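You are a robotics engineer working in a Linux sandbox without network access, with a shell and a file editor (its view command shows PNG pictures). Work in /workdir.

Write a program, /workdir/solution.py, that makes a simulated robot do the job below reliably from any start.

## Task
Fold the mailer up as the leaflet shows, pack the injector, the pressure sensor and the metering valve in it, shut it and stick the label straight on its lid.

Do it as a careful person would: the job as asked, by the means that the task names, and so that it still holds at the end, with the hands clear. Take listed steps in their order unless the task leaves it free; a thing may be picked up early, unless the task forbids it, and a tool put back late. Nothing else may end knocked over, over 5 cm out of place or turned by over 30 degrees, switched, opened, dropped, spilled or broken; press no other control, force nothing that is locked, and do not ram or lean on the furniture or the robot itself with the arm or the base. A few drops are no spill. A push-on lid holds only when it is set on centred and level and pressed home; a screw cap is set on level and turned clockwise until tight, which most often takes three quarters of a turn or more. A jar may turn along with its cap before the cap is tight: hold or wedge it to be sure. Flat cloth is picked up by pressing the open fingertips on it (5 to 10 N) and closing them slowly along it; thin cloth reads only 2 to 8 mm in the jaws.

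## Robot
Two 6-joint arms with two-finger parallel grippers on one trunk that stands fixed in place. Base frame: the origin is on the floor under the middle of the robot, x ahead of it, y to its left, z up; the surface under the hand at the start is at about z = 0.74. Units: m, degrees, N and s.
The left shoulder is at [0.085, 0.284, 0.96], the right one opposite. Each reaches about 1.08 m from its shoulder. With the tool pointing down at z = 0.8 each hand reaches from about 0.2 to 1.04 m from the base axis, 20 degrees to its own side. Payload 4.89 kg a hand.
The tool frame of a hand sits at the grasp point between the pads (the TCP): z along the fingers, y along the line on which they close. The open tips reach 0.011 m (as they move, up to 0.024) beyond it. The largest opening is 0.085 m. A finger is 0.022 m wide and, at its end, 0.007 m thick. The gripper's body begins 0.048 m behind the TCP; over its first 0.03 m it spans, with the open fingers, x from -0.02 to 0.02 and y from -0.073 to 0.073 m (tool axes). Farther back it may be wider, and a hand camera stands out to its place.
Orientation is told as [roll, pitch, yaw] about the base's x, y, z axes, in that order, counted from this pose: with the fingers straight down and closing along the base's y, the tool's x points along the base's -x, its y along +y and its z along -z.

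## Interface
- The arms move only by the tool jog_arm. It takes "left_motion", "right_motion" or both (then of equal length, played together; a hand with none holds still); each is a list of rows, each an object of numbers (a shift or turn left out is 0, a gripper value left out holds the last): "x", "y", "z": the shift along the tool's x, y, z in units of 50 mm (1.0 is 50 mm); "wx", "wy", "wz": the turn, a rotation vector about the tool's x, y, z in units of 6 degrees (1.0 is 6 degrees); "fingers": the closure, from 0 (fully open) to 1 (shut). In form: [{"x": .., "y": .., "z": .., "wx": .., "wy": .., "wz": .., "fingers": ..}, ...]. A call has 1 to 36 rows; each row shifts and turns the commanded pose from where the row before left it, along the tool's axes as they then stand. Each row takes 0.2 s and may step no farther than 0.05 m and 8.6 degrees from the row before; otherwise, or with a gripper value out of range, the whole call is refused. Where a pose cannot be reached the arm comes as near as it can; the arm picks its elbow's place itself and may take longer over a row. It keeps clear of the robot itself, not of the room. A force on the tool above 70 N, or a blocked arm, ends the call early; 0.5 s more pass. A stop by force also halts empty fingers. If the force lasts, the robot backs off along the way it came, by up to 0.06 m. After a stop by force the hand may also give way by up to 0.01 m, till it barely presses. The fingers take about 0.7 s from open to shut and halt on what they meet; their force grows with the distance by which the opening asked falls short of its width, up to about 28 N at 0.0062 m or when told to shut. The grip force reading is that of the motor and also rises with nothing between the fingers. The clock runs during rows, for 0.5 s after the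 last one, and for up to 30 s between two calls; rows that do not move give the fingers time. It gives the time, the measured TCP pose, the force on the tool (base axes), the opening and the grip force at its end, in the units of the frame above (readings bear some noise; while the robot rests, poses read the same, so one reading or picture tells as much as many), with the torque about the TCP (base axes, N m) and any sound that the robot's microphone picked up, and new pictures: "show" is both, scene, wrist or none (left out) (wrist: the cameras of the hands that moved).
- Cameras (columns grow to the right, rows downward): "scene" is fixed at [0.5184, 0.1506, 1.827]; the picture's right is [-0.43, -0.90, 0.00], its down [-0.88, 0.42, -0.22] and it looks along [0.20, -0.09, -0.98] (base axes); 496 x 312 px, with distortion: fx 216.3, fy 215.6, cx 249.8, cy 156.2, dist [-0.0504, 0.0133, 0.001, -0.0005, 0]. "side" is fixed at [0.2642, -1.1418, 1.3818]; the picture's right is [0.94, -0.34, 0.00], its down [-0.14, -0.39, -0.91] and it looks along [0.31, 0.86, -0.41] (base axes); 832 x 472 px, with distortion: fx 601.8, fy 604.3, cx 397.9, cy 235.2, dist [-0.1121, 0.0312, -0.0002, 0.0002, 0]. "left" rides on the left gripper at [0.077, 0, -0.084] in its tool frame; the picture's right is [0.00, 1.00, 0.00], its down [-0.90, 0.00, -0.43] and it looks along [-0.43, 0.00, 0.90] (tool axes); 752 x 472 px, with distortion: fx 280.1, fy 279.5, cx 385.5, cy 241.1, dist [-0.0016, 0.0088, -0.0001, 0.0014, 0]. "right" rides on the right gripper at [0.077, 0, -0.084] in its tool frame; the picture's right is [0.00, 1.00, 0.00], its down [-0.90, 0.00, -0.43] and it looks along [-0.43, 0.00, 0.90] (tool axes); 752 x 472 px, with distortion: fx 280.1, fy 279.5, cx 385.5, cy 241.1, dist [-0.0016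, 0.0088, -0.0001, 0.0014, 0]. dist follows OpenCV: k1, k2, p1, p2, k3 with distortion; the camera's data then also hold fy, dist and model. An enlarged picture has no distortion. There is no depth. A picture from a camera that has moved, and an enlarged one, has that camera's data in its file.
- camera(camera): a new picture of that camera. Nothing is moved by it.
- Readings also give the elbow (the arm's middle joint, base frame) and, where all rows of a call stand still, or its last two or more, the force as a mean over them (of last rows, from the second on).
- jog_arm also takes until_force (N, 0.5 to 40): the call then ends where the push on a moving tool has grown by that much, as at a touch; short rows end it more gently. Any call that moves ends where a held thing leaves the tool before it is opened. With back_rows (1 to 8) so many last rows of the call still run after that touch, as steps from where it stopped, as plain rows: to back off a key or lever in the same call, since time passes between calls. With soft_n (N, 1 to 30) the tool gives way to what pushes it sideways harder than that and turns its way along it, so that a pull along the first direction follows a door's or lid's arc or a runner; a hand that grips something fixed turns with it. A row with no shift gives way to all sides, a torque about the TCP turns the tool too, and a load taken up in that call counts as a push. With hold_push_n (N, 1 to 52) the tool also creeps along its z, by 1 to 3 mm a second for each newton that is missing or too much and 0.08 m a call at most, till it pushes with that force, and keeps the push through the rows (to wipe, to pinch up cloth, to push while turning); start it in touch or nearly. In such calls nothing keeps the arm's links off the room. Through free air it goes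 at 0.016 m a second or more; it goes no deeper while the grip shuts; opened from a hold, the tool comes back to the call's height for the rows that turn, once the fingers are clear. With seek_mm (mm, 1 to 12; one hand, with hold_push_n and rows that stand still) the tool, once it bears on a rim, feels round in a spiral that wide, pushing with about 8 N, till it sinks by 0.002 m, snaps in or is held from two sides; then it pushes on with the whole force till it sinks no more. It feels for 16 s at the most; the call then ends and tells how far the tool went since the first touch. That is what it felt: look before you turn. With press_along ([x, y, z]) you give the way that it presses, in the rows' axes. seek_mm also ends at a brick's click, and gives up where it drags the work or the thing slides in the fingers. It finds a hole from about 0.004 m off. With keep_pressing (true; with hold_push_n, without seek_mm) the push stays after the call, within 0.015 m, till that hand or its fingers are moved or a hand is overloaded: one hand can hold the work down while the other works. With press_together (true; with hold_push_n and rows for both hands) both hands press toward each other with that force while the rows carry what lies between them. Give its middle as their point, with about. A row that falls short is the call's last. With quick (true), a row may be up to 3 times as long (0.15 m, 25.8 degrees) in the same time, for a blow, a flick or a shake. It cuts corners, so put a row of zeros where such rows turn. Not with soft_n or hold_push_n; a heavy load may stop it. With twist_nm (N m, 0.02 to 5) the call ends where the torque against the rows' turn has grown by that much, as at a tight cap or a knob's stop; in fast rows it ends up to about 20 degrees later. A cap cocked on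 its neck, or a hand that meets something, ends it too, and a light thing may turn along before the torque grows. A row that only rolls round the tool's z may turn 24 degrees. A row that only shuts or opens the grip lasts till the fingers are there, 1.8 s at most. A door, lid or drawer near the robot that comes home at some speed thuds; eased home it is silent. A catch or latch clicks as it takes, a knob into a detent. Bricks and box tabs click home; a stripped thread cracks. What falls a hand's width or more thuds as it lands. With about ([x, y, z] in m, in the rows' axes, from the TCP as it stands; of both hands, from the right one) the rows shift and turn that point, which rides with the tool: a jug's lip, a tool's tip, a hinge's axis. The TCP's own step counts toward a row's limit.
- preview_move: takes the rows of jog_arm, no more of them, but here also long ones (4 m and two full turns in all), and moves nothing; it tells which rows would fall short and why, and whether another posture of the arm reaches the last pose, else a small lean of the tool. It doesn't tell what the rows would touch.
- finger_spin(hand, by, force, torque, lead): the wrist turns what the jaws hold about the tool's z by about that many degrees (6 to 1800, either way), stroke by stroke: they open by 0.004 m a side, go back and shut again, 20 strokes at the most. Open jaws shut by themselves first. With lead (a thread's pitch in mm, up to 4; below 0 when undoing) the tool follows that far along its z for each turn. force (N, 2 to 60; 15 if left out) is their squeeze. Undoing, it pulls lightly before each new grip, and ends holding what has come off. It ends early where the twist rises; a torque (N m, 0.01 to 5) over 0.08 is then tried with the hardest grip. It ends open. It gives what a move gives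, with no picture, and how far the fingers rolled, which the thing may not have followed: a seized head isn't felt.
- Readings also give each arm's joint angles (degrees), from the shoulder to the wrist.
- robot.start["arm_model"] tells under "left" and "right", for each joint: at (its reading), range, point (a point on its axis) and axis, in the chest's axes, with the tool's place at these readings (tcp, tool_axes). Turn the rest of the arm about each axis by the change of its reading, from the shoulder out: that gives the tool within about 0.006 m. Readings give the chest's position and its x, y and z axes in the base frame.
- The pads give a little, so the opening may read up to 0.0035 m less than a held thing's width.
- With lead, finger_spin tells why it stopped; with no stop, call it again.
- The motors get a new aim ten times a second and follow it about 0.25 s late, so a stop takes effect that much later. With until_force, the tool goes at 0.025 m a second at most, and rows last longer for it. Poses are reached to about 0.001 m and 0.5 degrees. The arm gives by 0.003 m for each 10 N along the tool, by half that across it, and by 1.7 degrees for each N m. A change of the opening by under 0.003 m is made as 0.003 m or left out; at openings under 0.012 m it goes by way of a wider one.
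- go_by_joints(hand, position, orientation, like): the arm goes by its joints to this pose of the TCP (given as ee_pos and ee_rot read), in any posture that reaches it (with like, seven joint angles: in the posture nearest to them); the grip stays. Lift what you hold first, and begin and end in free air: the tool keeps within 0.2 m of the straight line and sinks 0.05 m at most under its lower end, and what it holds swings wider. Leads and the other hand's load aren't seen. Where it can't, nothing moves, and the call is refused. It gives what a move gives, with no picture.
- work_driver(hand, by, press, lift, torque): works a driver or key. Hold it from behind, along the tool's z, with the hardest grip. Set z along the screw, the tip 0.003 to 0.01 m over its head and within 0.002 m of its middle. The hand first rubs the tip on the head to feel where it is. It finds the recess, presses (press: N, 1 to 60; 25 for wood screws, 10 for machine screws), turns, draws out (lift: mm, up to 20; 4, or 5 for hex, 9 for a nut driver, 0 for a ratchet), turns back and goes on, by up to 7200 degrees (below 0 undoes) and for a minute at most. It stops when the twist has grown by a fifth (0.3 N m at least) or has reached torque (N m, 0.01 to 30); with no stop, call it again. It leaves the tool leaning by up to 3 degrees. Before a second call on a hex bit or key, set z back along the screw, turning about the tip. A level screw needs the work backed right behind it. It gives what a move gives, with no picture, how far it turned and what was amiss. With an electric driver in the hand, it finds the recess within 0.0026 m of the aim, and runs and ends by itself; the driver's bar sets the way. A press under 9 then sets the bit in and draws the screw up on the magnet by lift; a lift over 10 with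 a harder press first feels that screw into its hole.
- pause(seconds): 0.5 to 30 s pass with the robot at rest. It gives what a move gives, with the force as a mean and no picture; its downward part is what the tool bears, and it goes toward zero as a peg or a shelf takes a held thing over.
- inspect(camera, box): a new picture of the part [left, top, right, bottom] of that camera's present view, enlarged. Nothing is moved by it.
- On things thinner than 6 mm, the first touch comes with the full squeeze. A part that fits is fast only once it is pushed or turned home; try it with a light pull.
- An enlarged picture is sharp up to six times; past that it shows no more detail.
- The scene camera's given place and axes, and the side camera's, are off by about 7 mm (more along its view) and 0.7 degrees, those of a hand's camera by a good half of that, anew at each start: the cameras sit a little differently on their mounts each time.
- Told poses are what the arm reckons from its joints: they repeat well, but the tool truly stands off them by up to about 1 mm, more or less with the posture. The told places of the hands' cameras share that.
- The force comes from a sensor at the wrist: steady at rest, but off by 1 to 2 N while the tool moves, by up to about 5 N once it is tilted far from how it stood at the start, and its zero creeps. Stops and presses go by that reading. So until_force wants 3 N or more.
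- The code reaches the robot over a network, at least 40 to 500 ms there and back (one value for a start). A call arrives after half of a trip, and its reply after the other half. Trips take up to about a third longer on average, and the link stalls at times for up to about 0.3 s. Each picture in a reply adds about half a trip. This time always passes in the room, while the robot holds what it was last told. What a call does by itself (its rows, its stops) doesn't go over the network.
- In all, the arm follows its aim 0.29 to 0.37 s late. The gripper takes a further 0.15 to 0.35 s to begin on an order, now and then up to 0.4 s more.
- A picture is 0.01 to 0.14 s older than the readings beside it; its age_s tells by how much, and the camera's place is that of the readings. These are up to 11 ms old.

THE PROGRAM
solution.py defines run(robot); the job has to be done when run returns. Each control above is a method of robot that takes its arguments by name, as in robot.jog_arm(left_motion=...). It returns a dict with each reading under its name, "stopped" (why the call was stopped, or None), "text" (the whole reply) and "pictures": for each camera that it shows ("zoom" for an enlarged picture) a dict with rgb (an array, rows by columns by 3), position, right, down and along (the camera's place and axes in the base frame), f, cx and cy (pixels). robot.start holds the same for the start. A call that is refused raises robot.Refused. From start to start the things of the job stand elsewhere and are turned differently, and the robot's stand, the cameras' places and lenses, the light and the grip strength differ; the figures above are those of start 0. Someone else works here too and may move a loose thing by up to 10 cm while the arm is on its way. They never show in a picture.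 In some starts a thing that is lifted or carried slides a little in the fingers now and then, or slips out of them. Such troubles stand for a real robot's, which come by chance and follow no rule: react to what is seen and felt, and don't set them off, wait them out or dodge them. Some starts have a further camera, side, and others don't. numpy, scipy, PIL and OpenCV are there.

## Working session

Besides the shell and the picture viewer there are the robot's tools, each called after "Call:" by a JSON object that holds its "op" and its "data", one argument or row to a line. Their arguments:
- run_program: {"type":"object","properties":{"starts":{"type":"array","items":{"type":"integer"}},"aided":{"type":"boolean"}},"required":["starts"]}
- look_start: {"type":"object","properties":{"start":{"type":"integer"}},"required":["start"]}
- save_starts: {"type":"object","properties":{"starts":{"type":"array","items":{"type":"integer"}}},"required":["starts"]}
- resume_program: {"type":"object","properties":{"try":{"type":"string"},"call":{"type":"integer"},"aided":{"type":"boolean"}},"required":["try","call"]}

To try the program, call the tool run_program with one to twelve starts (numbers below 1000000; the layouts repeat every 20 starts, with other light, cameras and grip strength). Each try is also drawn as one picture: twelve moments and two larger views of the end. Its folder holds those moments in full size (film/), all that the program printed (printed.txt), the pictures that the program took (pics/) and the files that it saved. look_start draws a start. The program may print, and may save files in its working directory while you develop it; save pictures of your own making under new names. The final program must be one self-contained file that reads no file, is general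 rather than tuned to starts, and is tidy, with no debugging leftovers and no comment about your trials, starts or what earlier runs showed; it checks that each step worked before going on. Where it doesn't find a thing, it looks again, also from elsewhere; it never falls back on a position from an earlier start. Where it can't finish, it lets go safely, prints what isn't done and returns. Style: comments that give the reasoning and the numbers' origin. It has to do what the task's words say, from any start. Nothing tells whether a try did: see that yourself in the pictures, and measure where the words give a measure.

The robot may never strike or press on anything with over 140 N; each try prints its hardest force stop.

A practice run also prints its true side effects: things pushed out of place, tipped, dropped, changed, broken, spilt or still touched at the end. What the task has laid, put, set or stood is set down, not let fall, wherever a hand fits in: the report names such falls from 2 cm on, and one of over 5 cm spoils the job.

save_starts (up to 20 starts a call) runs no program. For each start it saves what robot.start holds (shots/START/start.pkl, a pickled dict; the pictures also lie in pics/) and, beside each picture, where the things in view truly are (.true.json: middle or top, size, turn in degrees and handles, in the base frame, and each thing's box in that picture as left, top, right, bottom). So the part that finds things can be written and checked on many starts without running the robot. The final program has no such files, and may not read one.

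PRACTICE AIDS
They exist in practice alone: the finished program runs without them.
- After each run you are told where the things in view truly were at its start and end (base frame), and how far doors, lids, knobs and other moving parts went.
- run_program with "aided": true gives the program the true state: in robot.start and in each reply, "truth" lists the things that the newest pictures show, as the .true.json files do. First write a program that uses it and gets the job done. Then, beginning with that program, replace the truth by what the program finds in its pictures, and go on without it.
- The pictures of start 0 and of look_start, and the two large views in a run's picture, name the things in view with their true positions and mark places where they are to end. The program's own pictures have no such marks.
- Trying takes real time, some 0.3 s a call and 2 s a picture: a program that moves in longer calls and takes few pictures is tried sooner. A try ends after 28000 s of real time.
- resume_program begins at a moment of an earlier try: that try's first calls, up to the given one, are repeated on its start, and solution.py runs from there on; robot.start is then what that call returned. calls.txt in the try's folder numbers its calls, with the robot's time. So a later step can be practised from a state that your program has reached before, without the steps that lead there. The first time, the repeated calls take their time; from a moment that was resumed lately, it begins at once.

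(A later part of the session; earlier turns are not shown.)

```bash
cd /workdir && cat f/c_card.py f/d_eye.py
```

```text
# ---------------------------------------------------------------- the mailer's shape
# Measured on pictures of the flat blank.

CARD = 2.9                                          # thickness
HALF_LENGTH, HALF_WIDTH = 103.6, 49.2               # of the base, crease to crease
WALL_LENGTH, WALL_HEIGHT = 100.2, 52.6              # long walls: half their length, and height
OUTER_WALL, WALL_TOP, INNER_WALL = 53.1, 6.6, 51.0  # the three strips of an end roll
LID_LENGTH, LID_WIDTH = 91.5, 94.2                  # half its length, and crease to crease


def lay_out_panels():
    """name: (parent, a point of its crease, the axis it folds up about, its outline when flat)."""
    def whole(half):
        return half + [(-u, v) for u, v in reversed(half)]

    top = HALF_WIDTH + WALL_HEIGHT
    brim = top + LID_WIDTH
    panels = {
        'base': (None, (0, 0), (0, 0), whole([(HALF_LENGTH, -HALF_WIDTH), (HALF_LENGTH, HALF_WIDTH)])),
        'front wall': ('base', (0, -HALF_WIDTH), (-1, 0), whole([(WALL_LENGTH, -top), (WALL_LENGTH, -HALF_WIDTH)])),
        'back wall': ('base', (0, HALF_WIDTH), (1, 0), whole([(WALL_LENGTH, HALF_WIDTH), (WALL_LENGTH, top)])),
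        'lid': ('back wall', (0, top), (1, 0), whole([(LID_LENGTH, top), (LID_LENGTH, brim)])),
        'tuck flap': ('lid', (0, brim), (1, 0), whole([(87, brim), (87, 223), (81, 237), (66, 243)]))}
    ear = [(WALL_LENGTH, 52.3), (141, 52.3), (144.5, 56), (144.5, 83.5), (119, 99.5), (WALL_LENGTH, 100.5)]
    wing = [(LID_LENGTH, 102.5), (103, 105), (112, 111), (122, 122), (135.5, 143), (135.5, 174.5), (LID_LENGTH, 191)]
    u1, u2, u3 = HALF_LENGTH + np.cumsum([OUTER_WALL, WALL_TOP, INNER_WALL])
    for s, side in HAND.items():
        for name, parent, outline in (
                ('front ear', 'front wall', [(u, -v) for u, v in ear]),
                ('back ear', 'back wall', ear),
                ('lid wing', 'lid', wing),
                ('outer wall', 'base', [(HALF_LENGTH, -50.7), (u1, -50.7), (u1, 50.7), (HALF_LENGTH, 50.7)]),
                ('wall top', f'{side} outer wall', [(u1, -46.7), (u2, -46.7), (u2, 46.7), (u1, 46.7)]),
                ('inner wall', f'{side} wall top', [(u2, -46.5), (u3, -43.5), (u3, 43.5), (u2, 46.5)])):
            outline = [(s * u, v) for u, v in outline]
            panels[f'{side} {name}'] = (parent, outline[0], (0, -s), outline)
    return panels


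PANELS = lay_out_panels()
SLABS = {name: V(*[(u, v, z) for z in (0, CARD) for u, v in panel[3]]) for name, panel in PANELS.items()}
SLAB_CORNERS = np.split(np.arange(sum(map(len, SLABS.values()))), np.cumsum([len(a) for a in SLABS.values()])[:-1])


def frame_of(state):
    return Frame(state['x'], state['y'], state['yaw'])


def corners(state):
    """The corners of all panels. A state holds x, y, yaw and the angle of each folded crease."""
    placed = {None: (rot('z', state['yaw']), V(state['x'], state['y'], 0))}
    points = []
    for name, (parent, crease, axis, _) in PANELS.items():
        axes, shift = placed[parent]
        if state.get(name):
            fold, hinge = turned(V(*axis, 0) * state[name]), V(*crease, CARD / 2)
            axes, shift = axes @ fold, shift + axes @ (hinge - fold @ hinge)
        placed[name] = axes, shift
        points.append(SLABS[name] @ axes.T + shift)
    return np.vstack(points)


# ---------------------------------------------------------------- pictures

class Picture:
    """A hand camera's picture. mount holds how that camera sits off its told place: a shift and
    a turn in its own axes, the same for all its pictures."""

    def __init__(self, data, mount, gap=OPEN):
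        self.rgb, self.mount = np.asarray(data['rgb'])[..., :3].astype(np.float32), mount
        self.told_eye = (V(*data['position']) - TABLE_TOP) * 1000
        self.told_axes = Rotation.from_matrix(np.column_stack([data['right'], data['down'], data['along']])).as_matrix()
        self.focal, self.middle = V(data['f'], data.get('fy', data['f'])), V(data['cx'], data['cy'])
        self.dist = list(data.get('dist') or [0] * 5)
        self.size = V(self.rgb.shape[1], self.rgb.shape[0])
        # Ratios of colours don't change with shading. The room is mostly grey, which gives their
        # zero; card lies 0.42 above it in log(red / blue), table and floor less than 0.15.
        log = np.log(cv2.GaussianBlur(self.rgb, (0, 0), 0.7) + 10)
        self.light = self.rgb.mean(2)
        warm, green = log[..., 0] - log[..., 2], log[..., 1] - (log[..., 0] + log[..., 2]) / 2
        self.clear = self.clear_of_gripper(gap)
        lit = self.clear & (self.light > np.percentile(self.light[self.clear], 30))
        grey = lit & (warm < np.percentile(warm[lit], 10) + 0.25)
        self.warm, self.green = warm - np.median(warm[grey]), green - np.median(green[grey])
        self.light = self.light / np.median(self.light[grey])
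        self.card = (self.warm > 0.24) & (self.warm < 0.75)
        # Black is most often the other gripper, which may hide card as well as not.
        vote = np.where(self.card, 1.0, np.where(self.clear & (self.light > 0.4), -1.0, 0.0))
        self.vote = cv2.resize(vote, tuple((self.size // 2).astype(int)), interpolation=cv2.INTER_AREA)

    def clear_of_gripper(self, gap):
        """The pixels that the camera's own gripper doesn't cover, with some room round it."""
        camera = np.column_stack([V(0, 1, 0), V(-cosd(CAMERA_TILT), 0, -sind(CAMERA_TILT)), V(-sind(CAMERA_TILT), 0, cosd(CAMERA_TILT))])
        inner, tip, canvas = gap / 2 - 3, tip_reach(gap) + 3, np.ones(self.light.shape, np.uint8)
        pad = [(inner, tip), (inner + 14, tip), (inner + 32, tip - 50), (inner, tip - 50)]
        links = [(inner, tip - 42), (inner + 32, tip - 42), (70, -75), (0, -75)]
        for half_width, section in ((14, pad), (20, links), (38, [(0, -62), (45, -62), (45, -75), (0, -75)])):
            for side in (1, -1):
                p = (V(*[(x, side * y, z) for x in (half_width, -half_width) for y, z in section]) - CAMERA_ON_TOOL) @ camera
                fill_convex(canvas, p[:, :2] / p[:, 2:] * self.focal + self.middle, 0)
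        return canvas > 0

    def colour(self, name):
        """How much each pixel is of a colour, from 0 to 1. The ramps run from what the table and
        the card reach at most to what the things themselves have."""
        def ramp(image, none, full):
            return np.clip((image - none) / (full - none), 0, 1)

        grey = ramp(abs(self.warm), 0.45, 0.25)
        return self.clear * {
            'gold': lambda: ramp(self.warm, 0.55, 0.85) * ramp(self.green, 0.05, 0.2),
            'blue': lambda: ramp(self.warm, -0.4, -0.8),
            'green': lambda: ramp(cv2.dilate(self.green - 0.7 * abs(self.warm), np.ones((5, 5))), 0.06, 0.2),
            'black': lambda: ramp(self.light, 0.68, 0.3) * grey,
            'slate': lambda: ramp(self.light, 0.8, 0.45) * grey,
            'pale': lambda: ramp(cv2.morphologyEx(self.light, cv2.MORPH_CLOSE, np.ones((9, 9))), 0.5, 0.95) * ramp(self.warm, 0.36, 0.1),
        }[name]().astype(np.float32)

    def eye(self):
        return self.told_eye + self.told_axes @ self.mount[:3]

    def axes(self):
        return self.told_axes @ turned(self.mount[3:])

    def project(self, points):
        p = (np.asarray(points, float) - self.eye()) @ self.axes()
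        x, y = np.clip(np.moveaxis(p[..., :2] / np.maximum(p[..., 2:], 1), -1, 0), -6, 6)
        k1, k2, p1, p2, k3 = self.dist
        r2 = np.minimum(x * x + y * y, 3)    # the lens model holds only within the picture
        k = 1 + r2 * (k1 + r2 * (k2 + r2 * k3))
        bent = x * k + 2 * p1 * x * y + p2 * (r2 + 2 * x * x), y * k + p1 * (r2 + 2 * y * y) + 2 * p2 * x * y
        return np.stack(bent, -1) * self.focal + self.middle

    def from_above(self, image, frame, half_u, half_v, step, fill=0.0):
        """An image laid on the level plane of a frame: columns run along u, rows along v."""
        u, v = np.meshgrid(np.arange(-half_u, half_u + step / 2, step), np.arange(-half_v, half_v + step / 2, step))
        return sample(image, self.project(frame.world(np.dstack([u, v, 0 * u]))), fill)


def sample(image, pixels, fill=0.0):
    return cv2.remap(np.asarray(image, np.float32), pixels.astype(np.float32), None, cv2.INTER_LINEAR,
                     borderMode=cv2.BORDER_CONSTANT, borderValue=fill)


def fill_convex(canvas, pixels, value=1):
    cv2.fillConvexPoly(canvas, cv2.convexHull(np.round(np.asarray(pixels) * 16).astype(np.int32)), value, shift=4)


# ---------------------------------------------------------------- seeing the mailer

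def shadow(picture, points, shrink=1):
    """The pixels that the mailer would cover."""
    canvas = np.zeros((picture.size[::-1] // shrink).astype(int), np.uint8)
    pixels = (picture.project(points) + 0.5) / shrink - 0.5
    for slab in SLAB_CORNERS:
        fill_convex(canvas, pixels[slab])
    return canvas


def agreement(pictures, state):
    """The card that a state explains, less what it covers that isn't card, in cm^2 a picture."""
    points, total = corners(state), 0.0
    for picture in pictures:
        pixel = 2 * np.linalg.norm(picture.eye() - frame_of(state).origin) / picture.focal[0] / 10
        total += float((picture.vote * shadow(picture, points, 2)).sum()) * pixel ** 2
    return total / len(pictures)


def climb(pictures, state, steps, rounds):
    """Improves the agreement by steps in one value at a time, halved from round to round."""
    best = agreement(pictures, state)
    for scale in 0.5 ** np.arange(rounds):
        gained = True
        while gained:
            gained = False
            for key, step in steps.items():
                for sign in (1, -1):
                    other = {**state, key: state.get(key, 0) + sign * step * scale}
                    score = agreement(pictures, other)
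                    if score > best + 0.1:
                        state, best, gained = other, score, True
                        break
    return state, best


def outline_matches(picture, points, reach):
    """Points on the outline that the mailer would have, each with the nearest place within reach
    pixels across it where the card does end. A point is given by its weights of the corners."""
    pixels, covered = picture.project(points), shadow(picture, points)
    weights, normals = [], []
    for slab in SLAB_CORNERS:
        ring = slab[cv2.convexHull(pixels[slab].astype(np.float32), returnPoints=False).ravel()]
        for a, b in zip(ring, np.roll(ring, -1)):
            edge = pixels[b] - pixels[a]
            count = min(int(np.linalg.norm(edge) / 5), 60)
            for t in (np.arange(count) + 0.5) / max(count, 1):
                weights.append(np.bincount([a, b], [1 - t, t], len(points)))
                normals.append(unit(V(edge[1], -edge[0])))
    weights, normals = np.reshape(weights, (-1, len(points))), np.reshape(normals, (-1, 2))
    if not len(weights):
        return weights, normals, normals
    spots = picture.project(weights @ points)
    offsets = np.arange(-reach - 2, reach + 2.01, 0.5)
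    lines = spots[:, None] + offsets[:, None] * normals[:, None]
    bare = sample(covered, lines)[:, (offsets > 1.4) & (offsets < 4.1)].max(1) < 0.6
    warm, light = sample(np.clip(picture.warm, 0.0, 0.5), lines), sample(picture.light, lines)
    drop = warm[:, 2:-6] - warm[:, 6:-2]
    drop[(warm[:, :-8] < 0.26) | (warm[:, 8:] > 0.24) | (light[:, 8:] < 0.25)] = 0
    peak = np.argmax(drop * (1 - 0.4 * abs(offsets[4:-4]) / reach), 1)
    close = drop ** 2 * (abs(np.arange(drop.shape[1]) - peak[:, None]) <= 3)
    found = close @ offsets[4:-4] / (close.sum(1) + 1e-9)
    keep = bare & (drop.max(1) > 0.1) & (sample(picture.clear, lines).min(1) > 0.5)
    return weights[keep], normals[keep], (spots + found[:, None] * normals)[keep]


def refine(pictures, state, spread, mounts=()):
    """Fits the state's outline to the pictures' edges. spread: the values that may change, with
    how far each is expected to. mounts: camera mounts to be fitted as well; the task puts them
    about 4 mm and 0.4 degrees off. Returns the state and how many points fit within 1.5 pixels."""
    keys = list(spread)
    scale = np.concatenate([list(spread.values())] + [[4, 4, 4, 0.4, 0.4, 0.4]] * len(mounts))
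    first = np.concatenate([[state.get(key, 0) for key in keys]] + list(mounts))

    def take(change):
        values = first + change * scale
        for i, mount in enumerate(mounts):
            mount[:] = values[len(keys) + 6 * i:][:6]
        return {**state, **dict(zip(keys, values.tolist()))}

    def misses(change):
        points = corners(take(change))
        return np.concatenate([((picture.project(weights @ points) - seen) * normals).sum(1)
                               for picture, (weights, normals, seen) in zip(pictures, matches)])

    change = np.zeros(len(first))
    for reach in (12, 9, 6, 4, 3, 3):
        matches = [outline_matches(picture, corners(take(change)), reach) for picture in pictures]
        slopes = np.column_stack([(misses(change + d) - misses(change)) / 0.02 for d in 0.02 * np.eye(len(change))])
        for _ in range(3):
            miss = misses(change)
            trust = 1 / (1 + (4 * miss / reach) ** 2)
            change = change - np.linalg.solve(slopes.T * trust @ slopes + 4 * np.eye(len(change)),
                                              slopes.T * trust @ miss + 4 * change)
    fitting = int((abs(misses(change)) < 1.5).sum())
    return take(change), fitting


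def card_middle(pictures):
    """The middle of the largest stretch of card on the table, or None."""
    table, half, step = Frame(750, 0, 0), (450, 700), 5    # all that the arms can reach
    card = np.max([p.from_above(p.card, table, *half, step) for p in pictures], 0) > 0.5
    card = cv2.morphologyEx(card.astype(np.uint8), cv2.MORPH_OPEN, np.ones((7, 7), np.uint8))
    count, _, stats, middles = cv2.connectedComponentsWithStats(card)
    if count < 2:
        return None
    return table.world(V(*(middles[1 + np.argmax(stats[1:, cv2.CC_STAT_AREA])] * step - half), 0))


def search_mailer(pictures, state):
    """Looks for the mailer, folded as in state, anywhere and turned any way."""
    middle, tries = card_middle(pictures), []
    if middle is None:
        return state, 0.0
    for yaw in range(0, 360, 30):
        guess = {**state, 'x': 0, 'y': 0, 'yaw': yaw}
        guess['x'], guess['y'] = (middle - corners(guess).mean(0))[:2]
        tries.append(climb(pictures, guess, {'x': 24, 'y': 24, 'yaw': 10}, 2))
    return climb(pictures, max(tries, key=lambda t: t[1])[0], {'x': 8, 'y': 8, 'yaw': 3}, 3)


# ---------------------------------------------------------------- seeing the other things

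class Pattern:
    """How a thing looks from above: rectangles (colour, u0, u1, v0, v1) at one height. The search
    starts from places that have the first one's colour."""

    def __init__(self, height, *patches):
        self.height, self.patches, self.probes = height, patches, {}
        for colour in dict.fromkeys(patch[0] for patch in patches):
            boxes = [patch[1:] for patch in patches if patch[0] == colour]
            inside = np.vstack([self.rim(box, -d) for box in boxes for d in (1.5, 4, 12)])
            around = np.vstack([self.rim(box, d) for box in boxes for d in (1.5, 4)])
            for u0, u1, v0, v1 in boxes:
                around = around[~np.all((around > (u0 - 1, v0 - 1)) & (around < (u1 + 1, v1 + 1)), 1)]
            self.probes[colour] = inside, around

    @staticmethod
    def rim(box, out):
        u0, u1, v0, v1 = V(*box) + V(-out, out, -out, out)
        if u0 > u1 or v0 > v1:
            return np.zeros((0, 2))
        ring = V((u0, v0), (u1, v0), (u1, v1), (u0, v1), (u0, v0))
        return np.vstack([np.linspace(a, b, int(np.linalg.norm(b - a) / 4) + 2)[:-1] for a, b in zip(ring, ring[1:])])

    def scores(self, picture, maps, poses, height):
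        """For poses (x, y, yaw): each colour's mean inside its rectangles, less that around them."""
        turn = np.exp(1j * np.radians(poses[:, 2:]))

        def mean(colour, probes):
            p = poses[:, :1] + 1j * poses[:, 1:2] + turn * (probes @ (1, 1j))
            return sample(maps[colour], picture.project(np.dstack([p.real, p.imag, 0 * p.real + height]))).mean(1)

        return np.mean([mean(c, inside) - mean(c, around) for c, (inside, around) in self.probes.items()], 0)

    def find(self, picture, near=None, height=None):
        """Matches as (score, frame), the best first: all over the table, or round the frame near."""
        height = self.height if height is None else height
        maps, (key, u0, u1, v0, v1) = {c: picture.colour(c) for c in self.probes}, self.patches[0]
        if near is not None:
            starts = [V([*near.origin[:2], near.yaw])]
        else:
            table, half, step = Frame(750, 0, 0, height), (450, 700), 3
            size = int(min(u1 - u0, v1 - v0) / step) | 1
            blobs = cv2.GaussianBlur(picture.from_above(maps[key], table, *half, step), (0, 0), size / 3)
            peaks = np.argwhere((blobs == cv2.dilate(blobs, np.ones((2 * size + 1,) * 2))) & (blobs > 0.25))
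            yaws = np.arange(0, 360, 6.0)
            to_key = np.exp(1j * np.radians(yaws)) * complex(u0 + u1, v0 + v1) / 2
            seeds = [table.world(V(*(peak[::-1] * step - half), 0)) for peak in sorted(peaks, key=lambda p: -blobs[tuple(p)])[:12]]
            starts = [np.column_stack([x - to_key.real, y - to_key.imag, yaws]) for x, y, _ in seeds]
        grid, matches = np.mgrid[-2:3, -2:3, -2:3].reshape(3, -1).T, []
        for poses in starts:
            for size in (min(u1 - u0, v1 - v0) / 5, 4, 2, 1, 0.5):
                best = poses[np.argmax(self.scores(picture, maps, poses, height))]
                poses = best + grid * V(size, size, min(size, 6))
            scores = self.scores(picture, maps, poses, height)
            x, y, yaw = poses[np.argmax(scores)]
            matches.append((float(scores.max()), Frame(x, y, wrap(yaw), height)))
        return sorted(matches, key=lambda match: -match[0])


# A part's u runs along its axis toward its plug, from the middle of its length.
INJECTOR_BODY = [('black', 45, 75, -9.5, 9.5), ('black', -57, 26, -9.5, 9.5), ('black', -75, -57, -3.5, 3.5)]
PATTERNS = {
    'injector': [Pattern(11, ('gold', 10, 25, 15, 27), *INJECTOR_BODY), Pattern(11, ('gold', 10, 25, -27, -15), *INJECTOR_BODY)],
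    'pressure sensor': [Pattern(12, ('gold', -16, 0, -12, 12), ('gold', -30, -16, -6, 6), ('black', 0, 32, -11, 11))],
    'metering valve': [Pattern(11, ('blue', 17, 37, -10, 10), ('green', -29, -18, -9, 9))]}
LABEL_HEIGHT = 75.7                          # as it sticks out of the feeder
LABEL = Pattern(LABEL_HEIGHT, ('pale', -45, 45, -30, 30))
FEEDER = Pattern(LABEL_HEIGHT, ('slate', -60, 60, 30, 111), ('pale', -45, 45, -30, 30))


def table_bounds(left, right):
    """About where the table's near edge and its left end are, from two pictures taken side by side:
    laid on the table's plane, they agree only where they show that plane."""
    table, half, step = Frame(750, 0, 0), (450, 700), 2.5
    xs, ys = (np.arange(-h, h + 1, step) + c for h, c in zip(half, table.origin))

    def grain(picture):
        image = picture.from_above(np.log(picture.light + 0.05), table, *half, step)
        return cv2.GaussianBlur(image, (0, 0), 1.2) - cv2.GaussianBlur(image, (0, 0), 4)

    a, b = grain(left), grain(right)
    ab, aa, bb = (cv2.GaussianBlur(image, (0, 0), 3) for image in (a * b, a * a, b * b))
    agree = np.median((ab / np.sqrt(aa * bb + 1e-10))[abs(ys) < 300], 0) > 0.5
    edge = xs[np.argmax(np.convolve(agree, np.ones(40), 'valid') >= 36) + 4]
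    # What stands beside the table may be as high as it, but isn't as grey.
    strip = (xs > edge + 60) & (xs < edge + 300)
    green, light = (np.median(left.from_above(image, table, *half, step)[:, strip], 1) for image in (left.green, left.light))
    other = (ys > 200) & ((abs(green) > 0.12) | (light < 0.4))
    return float(edge), float(ys[np.argmax(other)] if other.any() else ys[-1])


def leaflet_foot(pictures, edge):
    """A frame at the middle of the leaflet's foot, with v away from the robot. The foot is 415 mm of
    white behind its own shadow, in the same place in all pictures as it lies on the table."""
    best, step = (0, None), 3
    for yaw in range(-116, -63, 2):
        frame = Frame(edge + 450, 0, yaw)
        light = np.min([p.from_above(p.colour('pale') * p.light, frame, 540, 180, step) for p in pictures], 0)
        shade = np.max([p.from_above(np.where(p.clear, p.light, 2), frame, 540, 180, step, 2) for p in pictures], 0)
        rise = cv2.blur(np.clip(light[4:] - shade[:-4], -0.1, 0.25), (415 // step, 1))
        row, column = np.unravel_index(np.argmax(rise), rise.shape)
        if rise[row, column] > best[0]:
            best = rise[row, column], Frame(*frame.world((column * step - 540, (row + 2) * step - 180, 0))[:2], yaw)
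    return best[1]
```

```bash
cd /workdir && cat f/e_job.py f/g_parts.py f/h_place.py
```

```text
# ---------------------------------------------------------------- keeping track

POSE_SPREAD = {'x': 8, 'y': 8, 'yaw': 4}


class Job:
    """What is known about the table and the things on it, and the looks that keep it up to date."""

    def __init__(self, robot):
        self.robot, self.rig = robot, Rig(robot)
        self.mounts = {s: np.zeros(6) for s in HAND}
        self.mailer = {}        # x, y, yaw and the angles of its creases
        self.parts = {}         # name: (frame, the side that a port is on)
        self.holding = {}       # side: how that hand holds the mailer down
        self.edge = self.left_end = self.leaflet = self.label = None

    @property
    def box(self):
        return frame_of(self.mailer)

    def angle(self, crease):
        return self.mailer.get(crease, 0.0)

    def picture(self, s):
        data = self.robot.camera(camera=HAND[s])['pictures'][HAND[s]]
        DEV.picture(self, s, data)  #dev
        return Picture(data, self.mounts[s], min(max(self.rig.gap(s), 0), OPEN))

    def pictures_from(self, waypoints):
        """Moves hands to their waypoints in free air and takes a picture with each."""
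        self.rig.move({s: [waypoint] for s, waypoint in waypoints.items()})
        for s in waypoints:
            if np.linalg.norm(self.rig.pose(s)[0] - self.rig.aim[s][0]) > 1.5:
                self.rig.sync(s)
        return [self.picture(s) for s in waypoints]

    def lookout(self, s):
        """Where a hand waits: clear of every fold, with the mailer in view."""
        b = self.box
        return viewpoint(b.world((s * 200, -120, 310)), b.world((s * 10, 25, 20)), b.yaw + 90 + s * 20)

    def look(self, folded=None):
        """Sees with the free hands where the mailer is and how far its creases stand.
        folded: the creases that were worked on, with the angles at which they should rest."""
        folded = folded or {}
        pictures = self.pictures_from({s: self.lookout(s) for s in HAND if s not in self.holding})
        self.mailer = track_mailer(pictures, self.mailer, folded)
        DEV.look(self, pictures, folded)  #dev

    def back_off(self):
        """Lets go and lifts both hands straight out of the work."""
        for s in HAND:
            for _ in range(2):
                try:
                    self.rig.lift_off(s, max(50, 200 - self.rig.pose(s)[0][2]))
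                    break
                except Bump:
                    continue
        self.holding.clear()

    def insist(self, what, act, done, tries=3):
        """Repeats an action, which ends with a look, till the look shows its result."""
        for _ in range(tries):
            DEV.say(self, 'try ' + what)  #dev
            try:
                act()
            except Bump:
                self.back_off()
                self.look()
            if done():
                return
        raise GiveUp(what)


def track_mailer(pictures, state, folded):
    state = {**state, **folded}
    state, _ = climb(pictures, state, {'x': 12, 'y': 12, 'yaw': 4, **{crease: 24 for crease in folded}}, 3)
    spread = {**POSE_SPREAD, **{crease: 6 for crease in PANELS if state.get(crease)}}
    return refine(pictures, state, spread)[0]


# ---------------------------------------------------------------- the survey

def find_blank(job):
    """Finds the flat blank and, on it, how the hand cameras really sit: its size is known, and
    views with the wrists turned both ways tell a camera's offset from the blank's place."""
    for x, y, z in ((440, 200, 480), (420, 260, 540), (520, 170, 520), (440, 200, 480)):
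        wide = job.pictures_from({s: viewpoint(V(x, -s * y, z), V(x + 240, -s * (y - 50), 0)) for s in HAND})
        state, seen = search_mailer(wide, {})
        if seen < 500:    # cm^2; the blank has 960
            continue
        middle, pictures = frame_of(state).world((0, 50, 0)), list(wide)
        for back, out, up, yaw in ((-20, 240, 380, 65), (160, 130, 360, -45)):
            pictures += job.pictures_from({s: viewpoint(middle + V(-back, -s * out, up), middle, s * yaw) for s in HAND})
        for mount in job.mounts.values():
            mount[:] = 0
        state, _ = refine(pictures, state, POSE_SPREAD, list(job.mounts.values()))
        # All views agree on one place unless someone moved the blank meanwhile.
        if all(refine([picture], state, {'x': 0.01})[1] > 50 for picture in pictures):
            job.mailer, _ = refine(pictures, state, POSE_SPREAD, list(job.mounts.values()))
            DEV.look(job, pictures, {}, False)  #dev
            return wide
    raise GiveUp('the blank was not found')


def feel_edge(job, about):
    """The table's near edge by touch, to the right of the blank. The pictures put it up to 35 mm
    too near, as they take the top's front face for table."""
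    rig, y = job.rig, min(corners(job.mailer)[:, 1].min() - 40, -200)
    at = lambda x, z: Frame(x, y, 0).at((0, 0, z), DOWN)
    for x in about - V(25, 85):
        rig.go(1, at(x, 200), at(x, 12))
        if not rig.go(1, at(x, -12), step=4, until_force=5):
            touched = rig.go(1, at(x + 170, -12), step=2.5, until_force=4)
            front = rig.tip(1)[0]
            rig.go(1, at(front - 20, -12), at(front - 20, 200))
            if touched:
                return front + PAD_HALF_WIDTH
        rig.go(1, at(x, 200))
    raise GiveUp("the table's edge was not found")


def overhead(x, y, height):
    return viewpoint(V(x - 30, y, height), V(x, y, 0))


def parts_in(picture, names):
    """The named parts that a picture shows."""
    found = {}
    for name in PATTERNS:
        matches = [(score, frame, port) for port, pattern in zip((1, -1), PATTERNS[name]) for score, frame in pattern.find(picture)]
        # The injector's yellow cap beside its black body looks a little like the sensor.
        taken = [frame.world((17, port * 21, 0)) for other, (frame, port) in found.items() if other == 'injector']
        for score, frame, port in sorted(matches, key=lambda match: -match[0]):
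            if score > 0.5 and all(np.linalg.norm(frame.world((-8, 0, 0)) - cap) > 14 for cap in taken):
                found[name] = Frame(*frame.origin[:2], frame.yaw), port
                DEV.part(name, score, found[name])  #dev
                break
    return {name: found[name] for name in names if name in found}


def find_parts(job, names):
    """Looks over the left of the table, then farther round, till all the named parts are seen."""
    missing = set(names)
    for x, y, height in ((190, 300, 400), (100, 380, 330), (310, 280, 330), (120, 150, 360), (300, 100, 360), (200, -50, 420)):
        if missing:
            picture, = job.pictures_from({-1: overhead(job.edge + x, y, height)})
            found = parts_in(picture, missing)
            job.parts.update(found)
            missing -= set(found)
    if missing:
        raise GiveUp(f'not found: {", ".join(sorted(missing))}')


def find_feeder(job):
    for x, y in ((250, -370), (160, -330), (360, -300), (330, -480), (160, -480), (250, -180)):
        picture, = job.pictures_from({1: viewpoint(V(job.edge + x - 130, y, 430), V(job.edge + x, y, 0))})
        matches = FEEDER.find(picture)
        if matches and matches[0][0] > 0.42:
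            job.label = LABEL.find(picture, matches[0][1])[0][1]
            DEV.part('label', matches[0][0], (job.label, 1))  #dev
            return
    raise GiveUp('the label feeder was not found')


def survey(job):
    right, left = find_blank(job)
    about, job.left_end = table_bounds(left, right)
    job.leaflet = leaflet_foot([left, right], about)
    job.edge = about + 20
    find_parts(job, PATTERNS)
    job.edge = feel_edge(job, about)
    find_feeder(job)
    DEV.say(job, f'edge {about:.0f} {job.edge:.1f} left {job.left_end} leaflet {job.leaflet.origin.round()} {job.leaflet.yaw}')  #dev


# ---------------------------------------------------------------- handling the parts

# name: (where along it to grip, near its centre of mass; its width there; the rectangle it covers)
GRIPS = {'metering valve': (3, 22, (-35, 37, -21, 21)),
         'pressure sensor': (-2, 23, (-31, 32, -13, 13)),
         'injector': (-10, 19, (-75, 75, -12, 28))}
GRIP_HEIGHT = 5.5    # of the fingertips over what the part lies on: the pads then span its axis


def upright(yaw):
    return rot('z', yaw) @ DOWN


def spinning(start, end, yaw0, yaw1):
    """A level path between two TCP places with the wrist turning from one yaw to the other the
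    way that the numbers go, which keeps it off the end of its range."""
    return [(start + (end - start) * k, upright(yaw0 + (yaw1 - yaw0) * k)) for k in (1 / 3, 2 / 3, 1)]


def pick_up(job, name, height):
    """Lifts a part with the left hand. Returns the wrist's yaw, or None if the part didn't come."""
    rig, (along_part, width, _) = job.rig, GRIPS[name]
    wide = width + 22
    for _ in range(4):
        part = job.parts[name][0]
        yaw = wrap(part.yaw, 180)
        at = lambda z, gap: part.at((along_part, 0, z), upright(yaw - part.yaw), gap)
        rig.sync(-1)
        here, axes = rig.aim[-1]
        above = at(80, wide)[0]
        above[2] = max(here[2] / 2, 150)
        rig.go(-1, *spinning(here, above, math.degrees(math.atan2(-axes[0, 1], axes[1, 1])), yaw))
        # A last look from close by, as it may have been moved since it was seen.
        seen = parts_in(job.pictures_from({-1: at(80, 60)})[0], [name])
        if not seen:
            rig.go(-1, (above,))
            find_parts(job, [name])
            continue
        job.parts.update(seen)
        part, was = seen[name][0], part
        if np.linalg.norm(part.origin - was.origin) < 12 and abs(wrap(part.yaw - was.yaw)) < 15:
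            yaw += wrap(part.yaw - was.yaw)
            break
    else:
        return None
    rig.go(-1, at(38, wide))
    if not rig.go(-1, at(GRIP_HEIGHT + 1, wide), step=5, until_force=6):
        rig.go(-1, (*at(GRIP_HEIGHT, width)[:2], 0), (), (), (), step=4)
        if 12 < rig.gap(-1) < 32 and not rig.go(-1, at(height, width)[:2], (), step=25, carrying=True) and rig.gap(-1) > 12:
            return yaw
    let_fall_clear(job, name)
    return None


def let_fall_clear(job, name):
    """After a miss or a slip: opens, rises and finds the part again."""
    DEV.say(job, f'SLIP or miss {name}')  #dev
    job.rig.go(-1, (None, None, 50), (), (job.rig.aim[-1][0] + 120 * UP,))
    find_parts(job, [name])


def set_down(job, name, path, seat, out):
    """Carries the held part along a path, lowers it toward seat till it rests, lets go and draws
    back to out. Returns whether it was still in the fingers when it got there."""
    rig = job.rig
    lost = rig.go(-1, *path, carrying=True) or rig.go(-1, seat, step=3, until_force=3.5, carrying=True) == 'lost'
    if lost or rig.gap(-1) < 12:
        let_fall_clear(job, name)
        return False
    rig.go(-1, (None, None, GRIPS[name][1] + 6), ())
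    rig.go(-1, out, step=15)
    rig.sync(-1)
    return True


def move_part(job, name, to):
    """Sets a part down at another place on the table, carried just over the others."""
    yaw = pick_up(job, name, 40)
    if yaw is None:
        return
    part, port = job.parts[name]
    along_part, width, _ = GRIPS[name]
    last = yaw + wrap(to.yaw - part.yaw)
    at = lambda z: to.at((along_part, 0, z), upright(last - to.yaw), width)[:2]
    if set_down(job, name, spinning(job.rig.aim[-1][0], at(40)[0], yaw, last) + [at(14)], at(-2), at(90)):
        job.parts[name] = to, port


# ---------------------------------------------------------------- bringing the blank to the edge
# A finger can't get under card that lies flat, so the blank is folded where its front wall and the
# front corners of its end flaps overhang the table's edge.

OVERHANG = 15    # from the table's edge to the middle of the base
# Rectangles (u0, u1, v0, v1) about that place which the folding hands and the card sweep:
# lower than a part is high, and lower than the feeder is.
LOW_SWEEP = [(-275, 275, -100, 235), (-140, 140, 235, 310)]
HIGH_SWEEP = [(0, 305, -100, 128), (0, 240, 128, 158), (0, 337, 30, 90), (0, 140, 158, 310)]
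FEEDER_OUTLINE = [(-60, 60, -7, 111), (-45, 45, -30, 0)]
LEAFLET_OUTLINE = [(-210, 210, 0, 200)]
# Where a finger may drag the blank. On small panels the table's friction acts close under it.
DRAG_POINTS = [(s * u, v, 0) for s in HAND for u, v in ((185, 25), (122, -70), (122, 70), (112, 155))]


def cloud(frame, rectangles, step=6):
    """Points (x, y) all over rectangles in a frame."""
    points = [(u, v, 0) for u0, u1, v0, v1 in rectangles
              for u in np.linspace(u0, u1, int((u1 - u0) / step) + 2) for v in np.linspace(v0, v1, int((v1 - v0) / step) + 2)]
    return frame.world(points)[:, :2]


def part_cloud(name, frame, port):
    u0, u1, v0, v1 = GRIPS[name][2]
    return cloud(frame, [(u0, u1, *sorted((port * v0, port * v1)))], 8)


def blank_points():
    """Points all over the flat blank and along its rim."""
    points = []
    for _, _, _, outline in PANELS.values():
        ring = V(*outline, outline[0])
        points += [np.linspace(a, b, int(np.linalg.norm(b - a) / 14) + 2)[:-1] for a, b in zip(ring, ring[1:])]
        points += [[p for p in np.mgrid[-210:211:30, -90:241:30].reshape(2, -1).T
                    if cv2.pointPolygonTest(ring.astype(np.float32), tuple(map(float, p)), False) > 0] or ring[:1]]
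    return np.pad(np.vstack(points), ((0, 0), (0, 1)))


def plan_route(job, goal, fixed):
    """Frames that take the blank to goal, and the points that it passes over. It goes straight, or
    by way of a place with room to turn; whichever is shortest, keeps off the feeder and the
    leaflet, and has the fewest parts in its way."""
    start, points, pivot = job.box, blank_points(), V(0, 50, 0)    # it is most compact about that point
    parts = [KDTree(part_cloud(name, *part)) for name, part in job.parts.items()]
    needed = min(15, fixed.query(start.world(points)[:, :2])[0].min() - 3)
    first, last, swing = start.world(pivot)[:2], goal.world(pivot)[:2], wrap(goal.yaw - start.yaw)
    plans = [[(*first, 0), (*last, swing)]]
    for x, y in itertools.product((25, 60, 95), (0, 40, 80, 120)):
        spot = last + (x, y)
        for turn in [swing] + [swing - math.copysign(360, swing)] * (abs(swing) > 110):
            plans += [[(*first, 0), (*spot, 0), (*spot, turn), (*last, turn)], [(*first, 0), (*spot, turn), (*last, turn)]]
    best = None
    for plan in plans:
        plan, poses = V(*plan), []
        for a, b in zip(plan, plan[1:]):
            poses += list(np.linspace(a, b, int(max(np.linalg.norm((b - a)[:2]) / 10, abs(b - a)[2] / 3.5)) + 2)[1:])
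        route = [Frame(*((x, y) - (rot('z', start.yaw + turn) @ pivot)[:2]), start.yaw + turn) for x, y, turn in poses]
        swept = np.vstack([frame.world(points)[:, :2] for frame in route])
        room = min(fixed.query(swept, distance_upper_bound=20)[0].min(), 20)
        cost = len(route) + 100 * max(needed - room, 0) + 200 * (drag_stroke(job, route, fixed)[0] == 0)
        cost += 25 * sum(part.query(swept, distance_upper_bound=12)[0].min() < 12 for part in parts)
        if best is None or cost < best[0]:
            best = cost, route, swept
    return best[1:]


def drag_stroke(job, route, fixed):
    """How many frames of a route two fingers can follow without a new hold, and their two points.
    They have to stay over the table, off the feeder and the leaflet, and the hands side by side."""
    tracks = np.array([frame.world(DRAG_POINTS)[:, :2] for frame in [job.box] + route])
    free = (tracks[..., 0] > job.edge + 22) & (fixed.query(tracks)[0] > 50)
    strokes = []
    for left, right in itertools.permutations(range(len(DRAG_POINTS)), 2):
        apart = tracks[:, left, 1] - tracks[:, right, 1]
        count = int(np.cumprod(free[:, left] & free[:, right] & (apart > 215)).sum())
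        strokes.append((max(count - 1, 0), apart[:max(count, 1)].mean(), {-1: DRAG_POINTS[left], 1: DRAG_POINTS[right]}))
    count, _, points = max(strokes, key=lambda stroke: stroke[:2])
    return count, points


def drag(job, route, points):
    """Two shut fingers press 6 mm into their give, about 14 N each; they grip the card better than
    the card does the table."""
    rig, start = job.rig, job.box
    at = lambda frame, s, z: frame.at(V(*points[s]) + z * UP, upright(-frame.yaw))
    rig.move({s: [at(start, s, 130), at(start, s, 8)] for s in HAND})
    rig.move({s: [at(start, s, -3)] for s in HAND}, step=4)
    rig.move({s: [at(frame, s, -3) for frame in route] + [()] for s in HAND}, step=12)
    rig.move({s: [at(route[-1], s, 10), at(route[-1], s, 130)] for s in HAND})
    job.mailer.update(x=route[-1].origin[0], y=route[-1].origin[1], yaw=wrap(route[-1].yaw))


def free_spot(job, name, busy, fixed):
    """The nearest place for a part that is clear of the work, with room for the fingers round it."""
    part, port = job.parts[name]
    others = KDTree(np.vstack([part_cloud(other, *place) for other, place in job.parts.items() if other != name]))
    spots = []
    for yaw in part.yaw + V(0, -wrap(part.yaw, 180), -wrap(part.yaw - 90, 180)):
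        shape = part_cloud(name, Frame(0, 0, yaw), port)
        places = np.mgrid[job.edge:min(job.edge + 450, 960):15, 100:job.left_end:15].reshape(2, -1).T
        points = places[:, None] + shape
        room = np.min([busy.query(points)[0] - 20, fixed.query(points)[0] - 50, others.query(points)[0] - 35,
                       points[..., 0] - job.edge - 40, job.left_end - 25 - points[..., 1]], (0, 2))
        cost = np.linalg.norm(places - part.origin[:2], axis=1) + abs(yaw - part.yaw) - 30 * np.minimum(room, 0)
        spots.append((cost.min(), Frame(*places[np.argmin(cost)], yaw)))
    return min(spots, key=lambda spot: spot[0])[1]


def bring_to_edge(job):
    """Moves the parts that are in the way aside and drags the blank to where it is folded: as far
    right as the feeder allows, so that few parts have to be moved."""
    feeder = cloud(job.label, FEEDER_OUTLINE)
    fixed = KDTree(np.vstack([feeder, cloud(job.leaflet, LEAFLET_OUTLINE)]))
    for y in range(-50, 151, 10):
        goal = Frame(job.edge + OVERHANG, y, -90)
        if KDTree(feeder).query(cloud(goal, HIGH_SWEEP))[0].min() > 18:
            break
    for _ in range(16):
        route, swept = plan_route(job, goal, fixed)
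        busy = KDTree(np.vstack([swept, cloud(goal, LOW_SWEEP, 8)]))
        in_the_way = [name for name, part in job.parts.items() if busy.query(part_cloud(name, *part))[0].min() < 12]
        off = goal.local(job.box.origin)
        DEV.say(job, f'goal {goal.origin.round()} off {off.round()} route {len(route)} way {in_the_way}')  #dev
        try:
            if in_the_way:
                name = max(in_the_way, key=lambda name: job.parts[name][0].origin[1])
                move_part(job, name, free_spot(job, name, busy, fixed))
                if len(in_the_way) > 1:
                    continue
                find_parts(job, PATTERNS)
            elif abs(off[0]) < 10 and abs(off[1]) < 4.5 and abs(wrap(job.box.yaw - goal.yaw)) < 2.5:
                return
            else:
                count, points = drag_stroke(job, route, fixed)
                DEV.say(job, f'stroke {count} {points}')  #dev
                drag(job, route[:max(count, 1)], points)
        except Bump:
            job.back_off()
        middle = job.box.world((0, 50, 0))
        pictures = job.pictures_from({s: viewpoint(middle + V(-150, -s * 170, 340), middle, s * 20) for s in HAND})
        job.mailer = track_mailer(pictures, job.mailer, {})
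        DEV.look(job, pictures, {}, False)  #dev
    raise GiveUp("the blank could not be brought to the table's edge")
```

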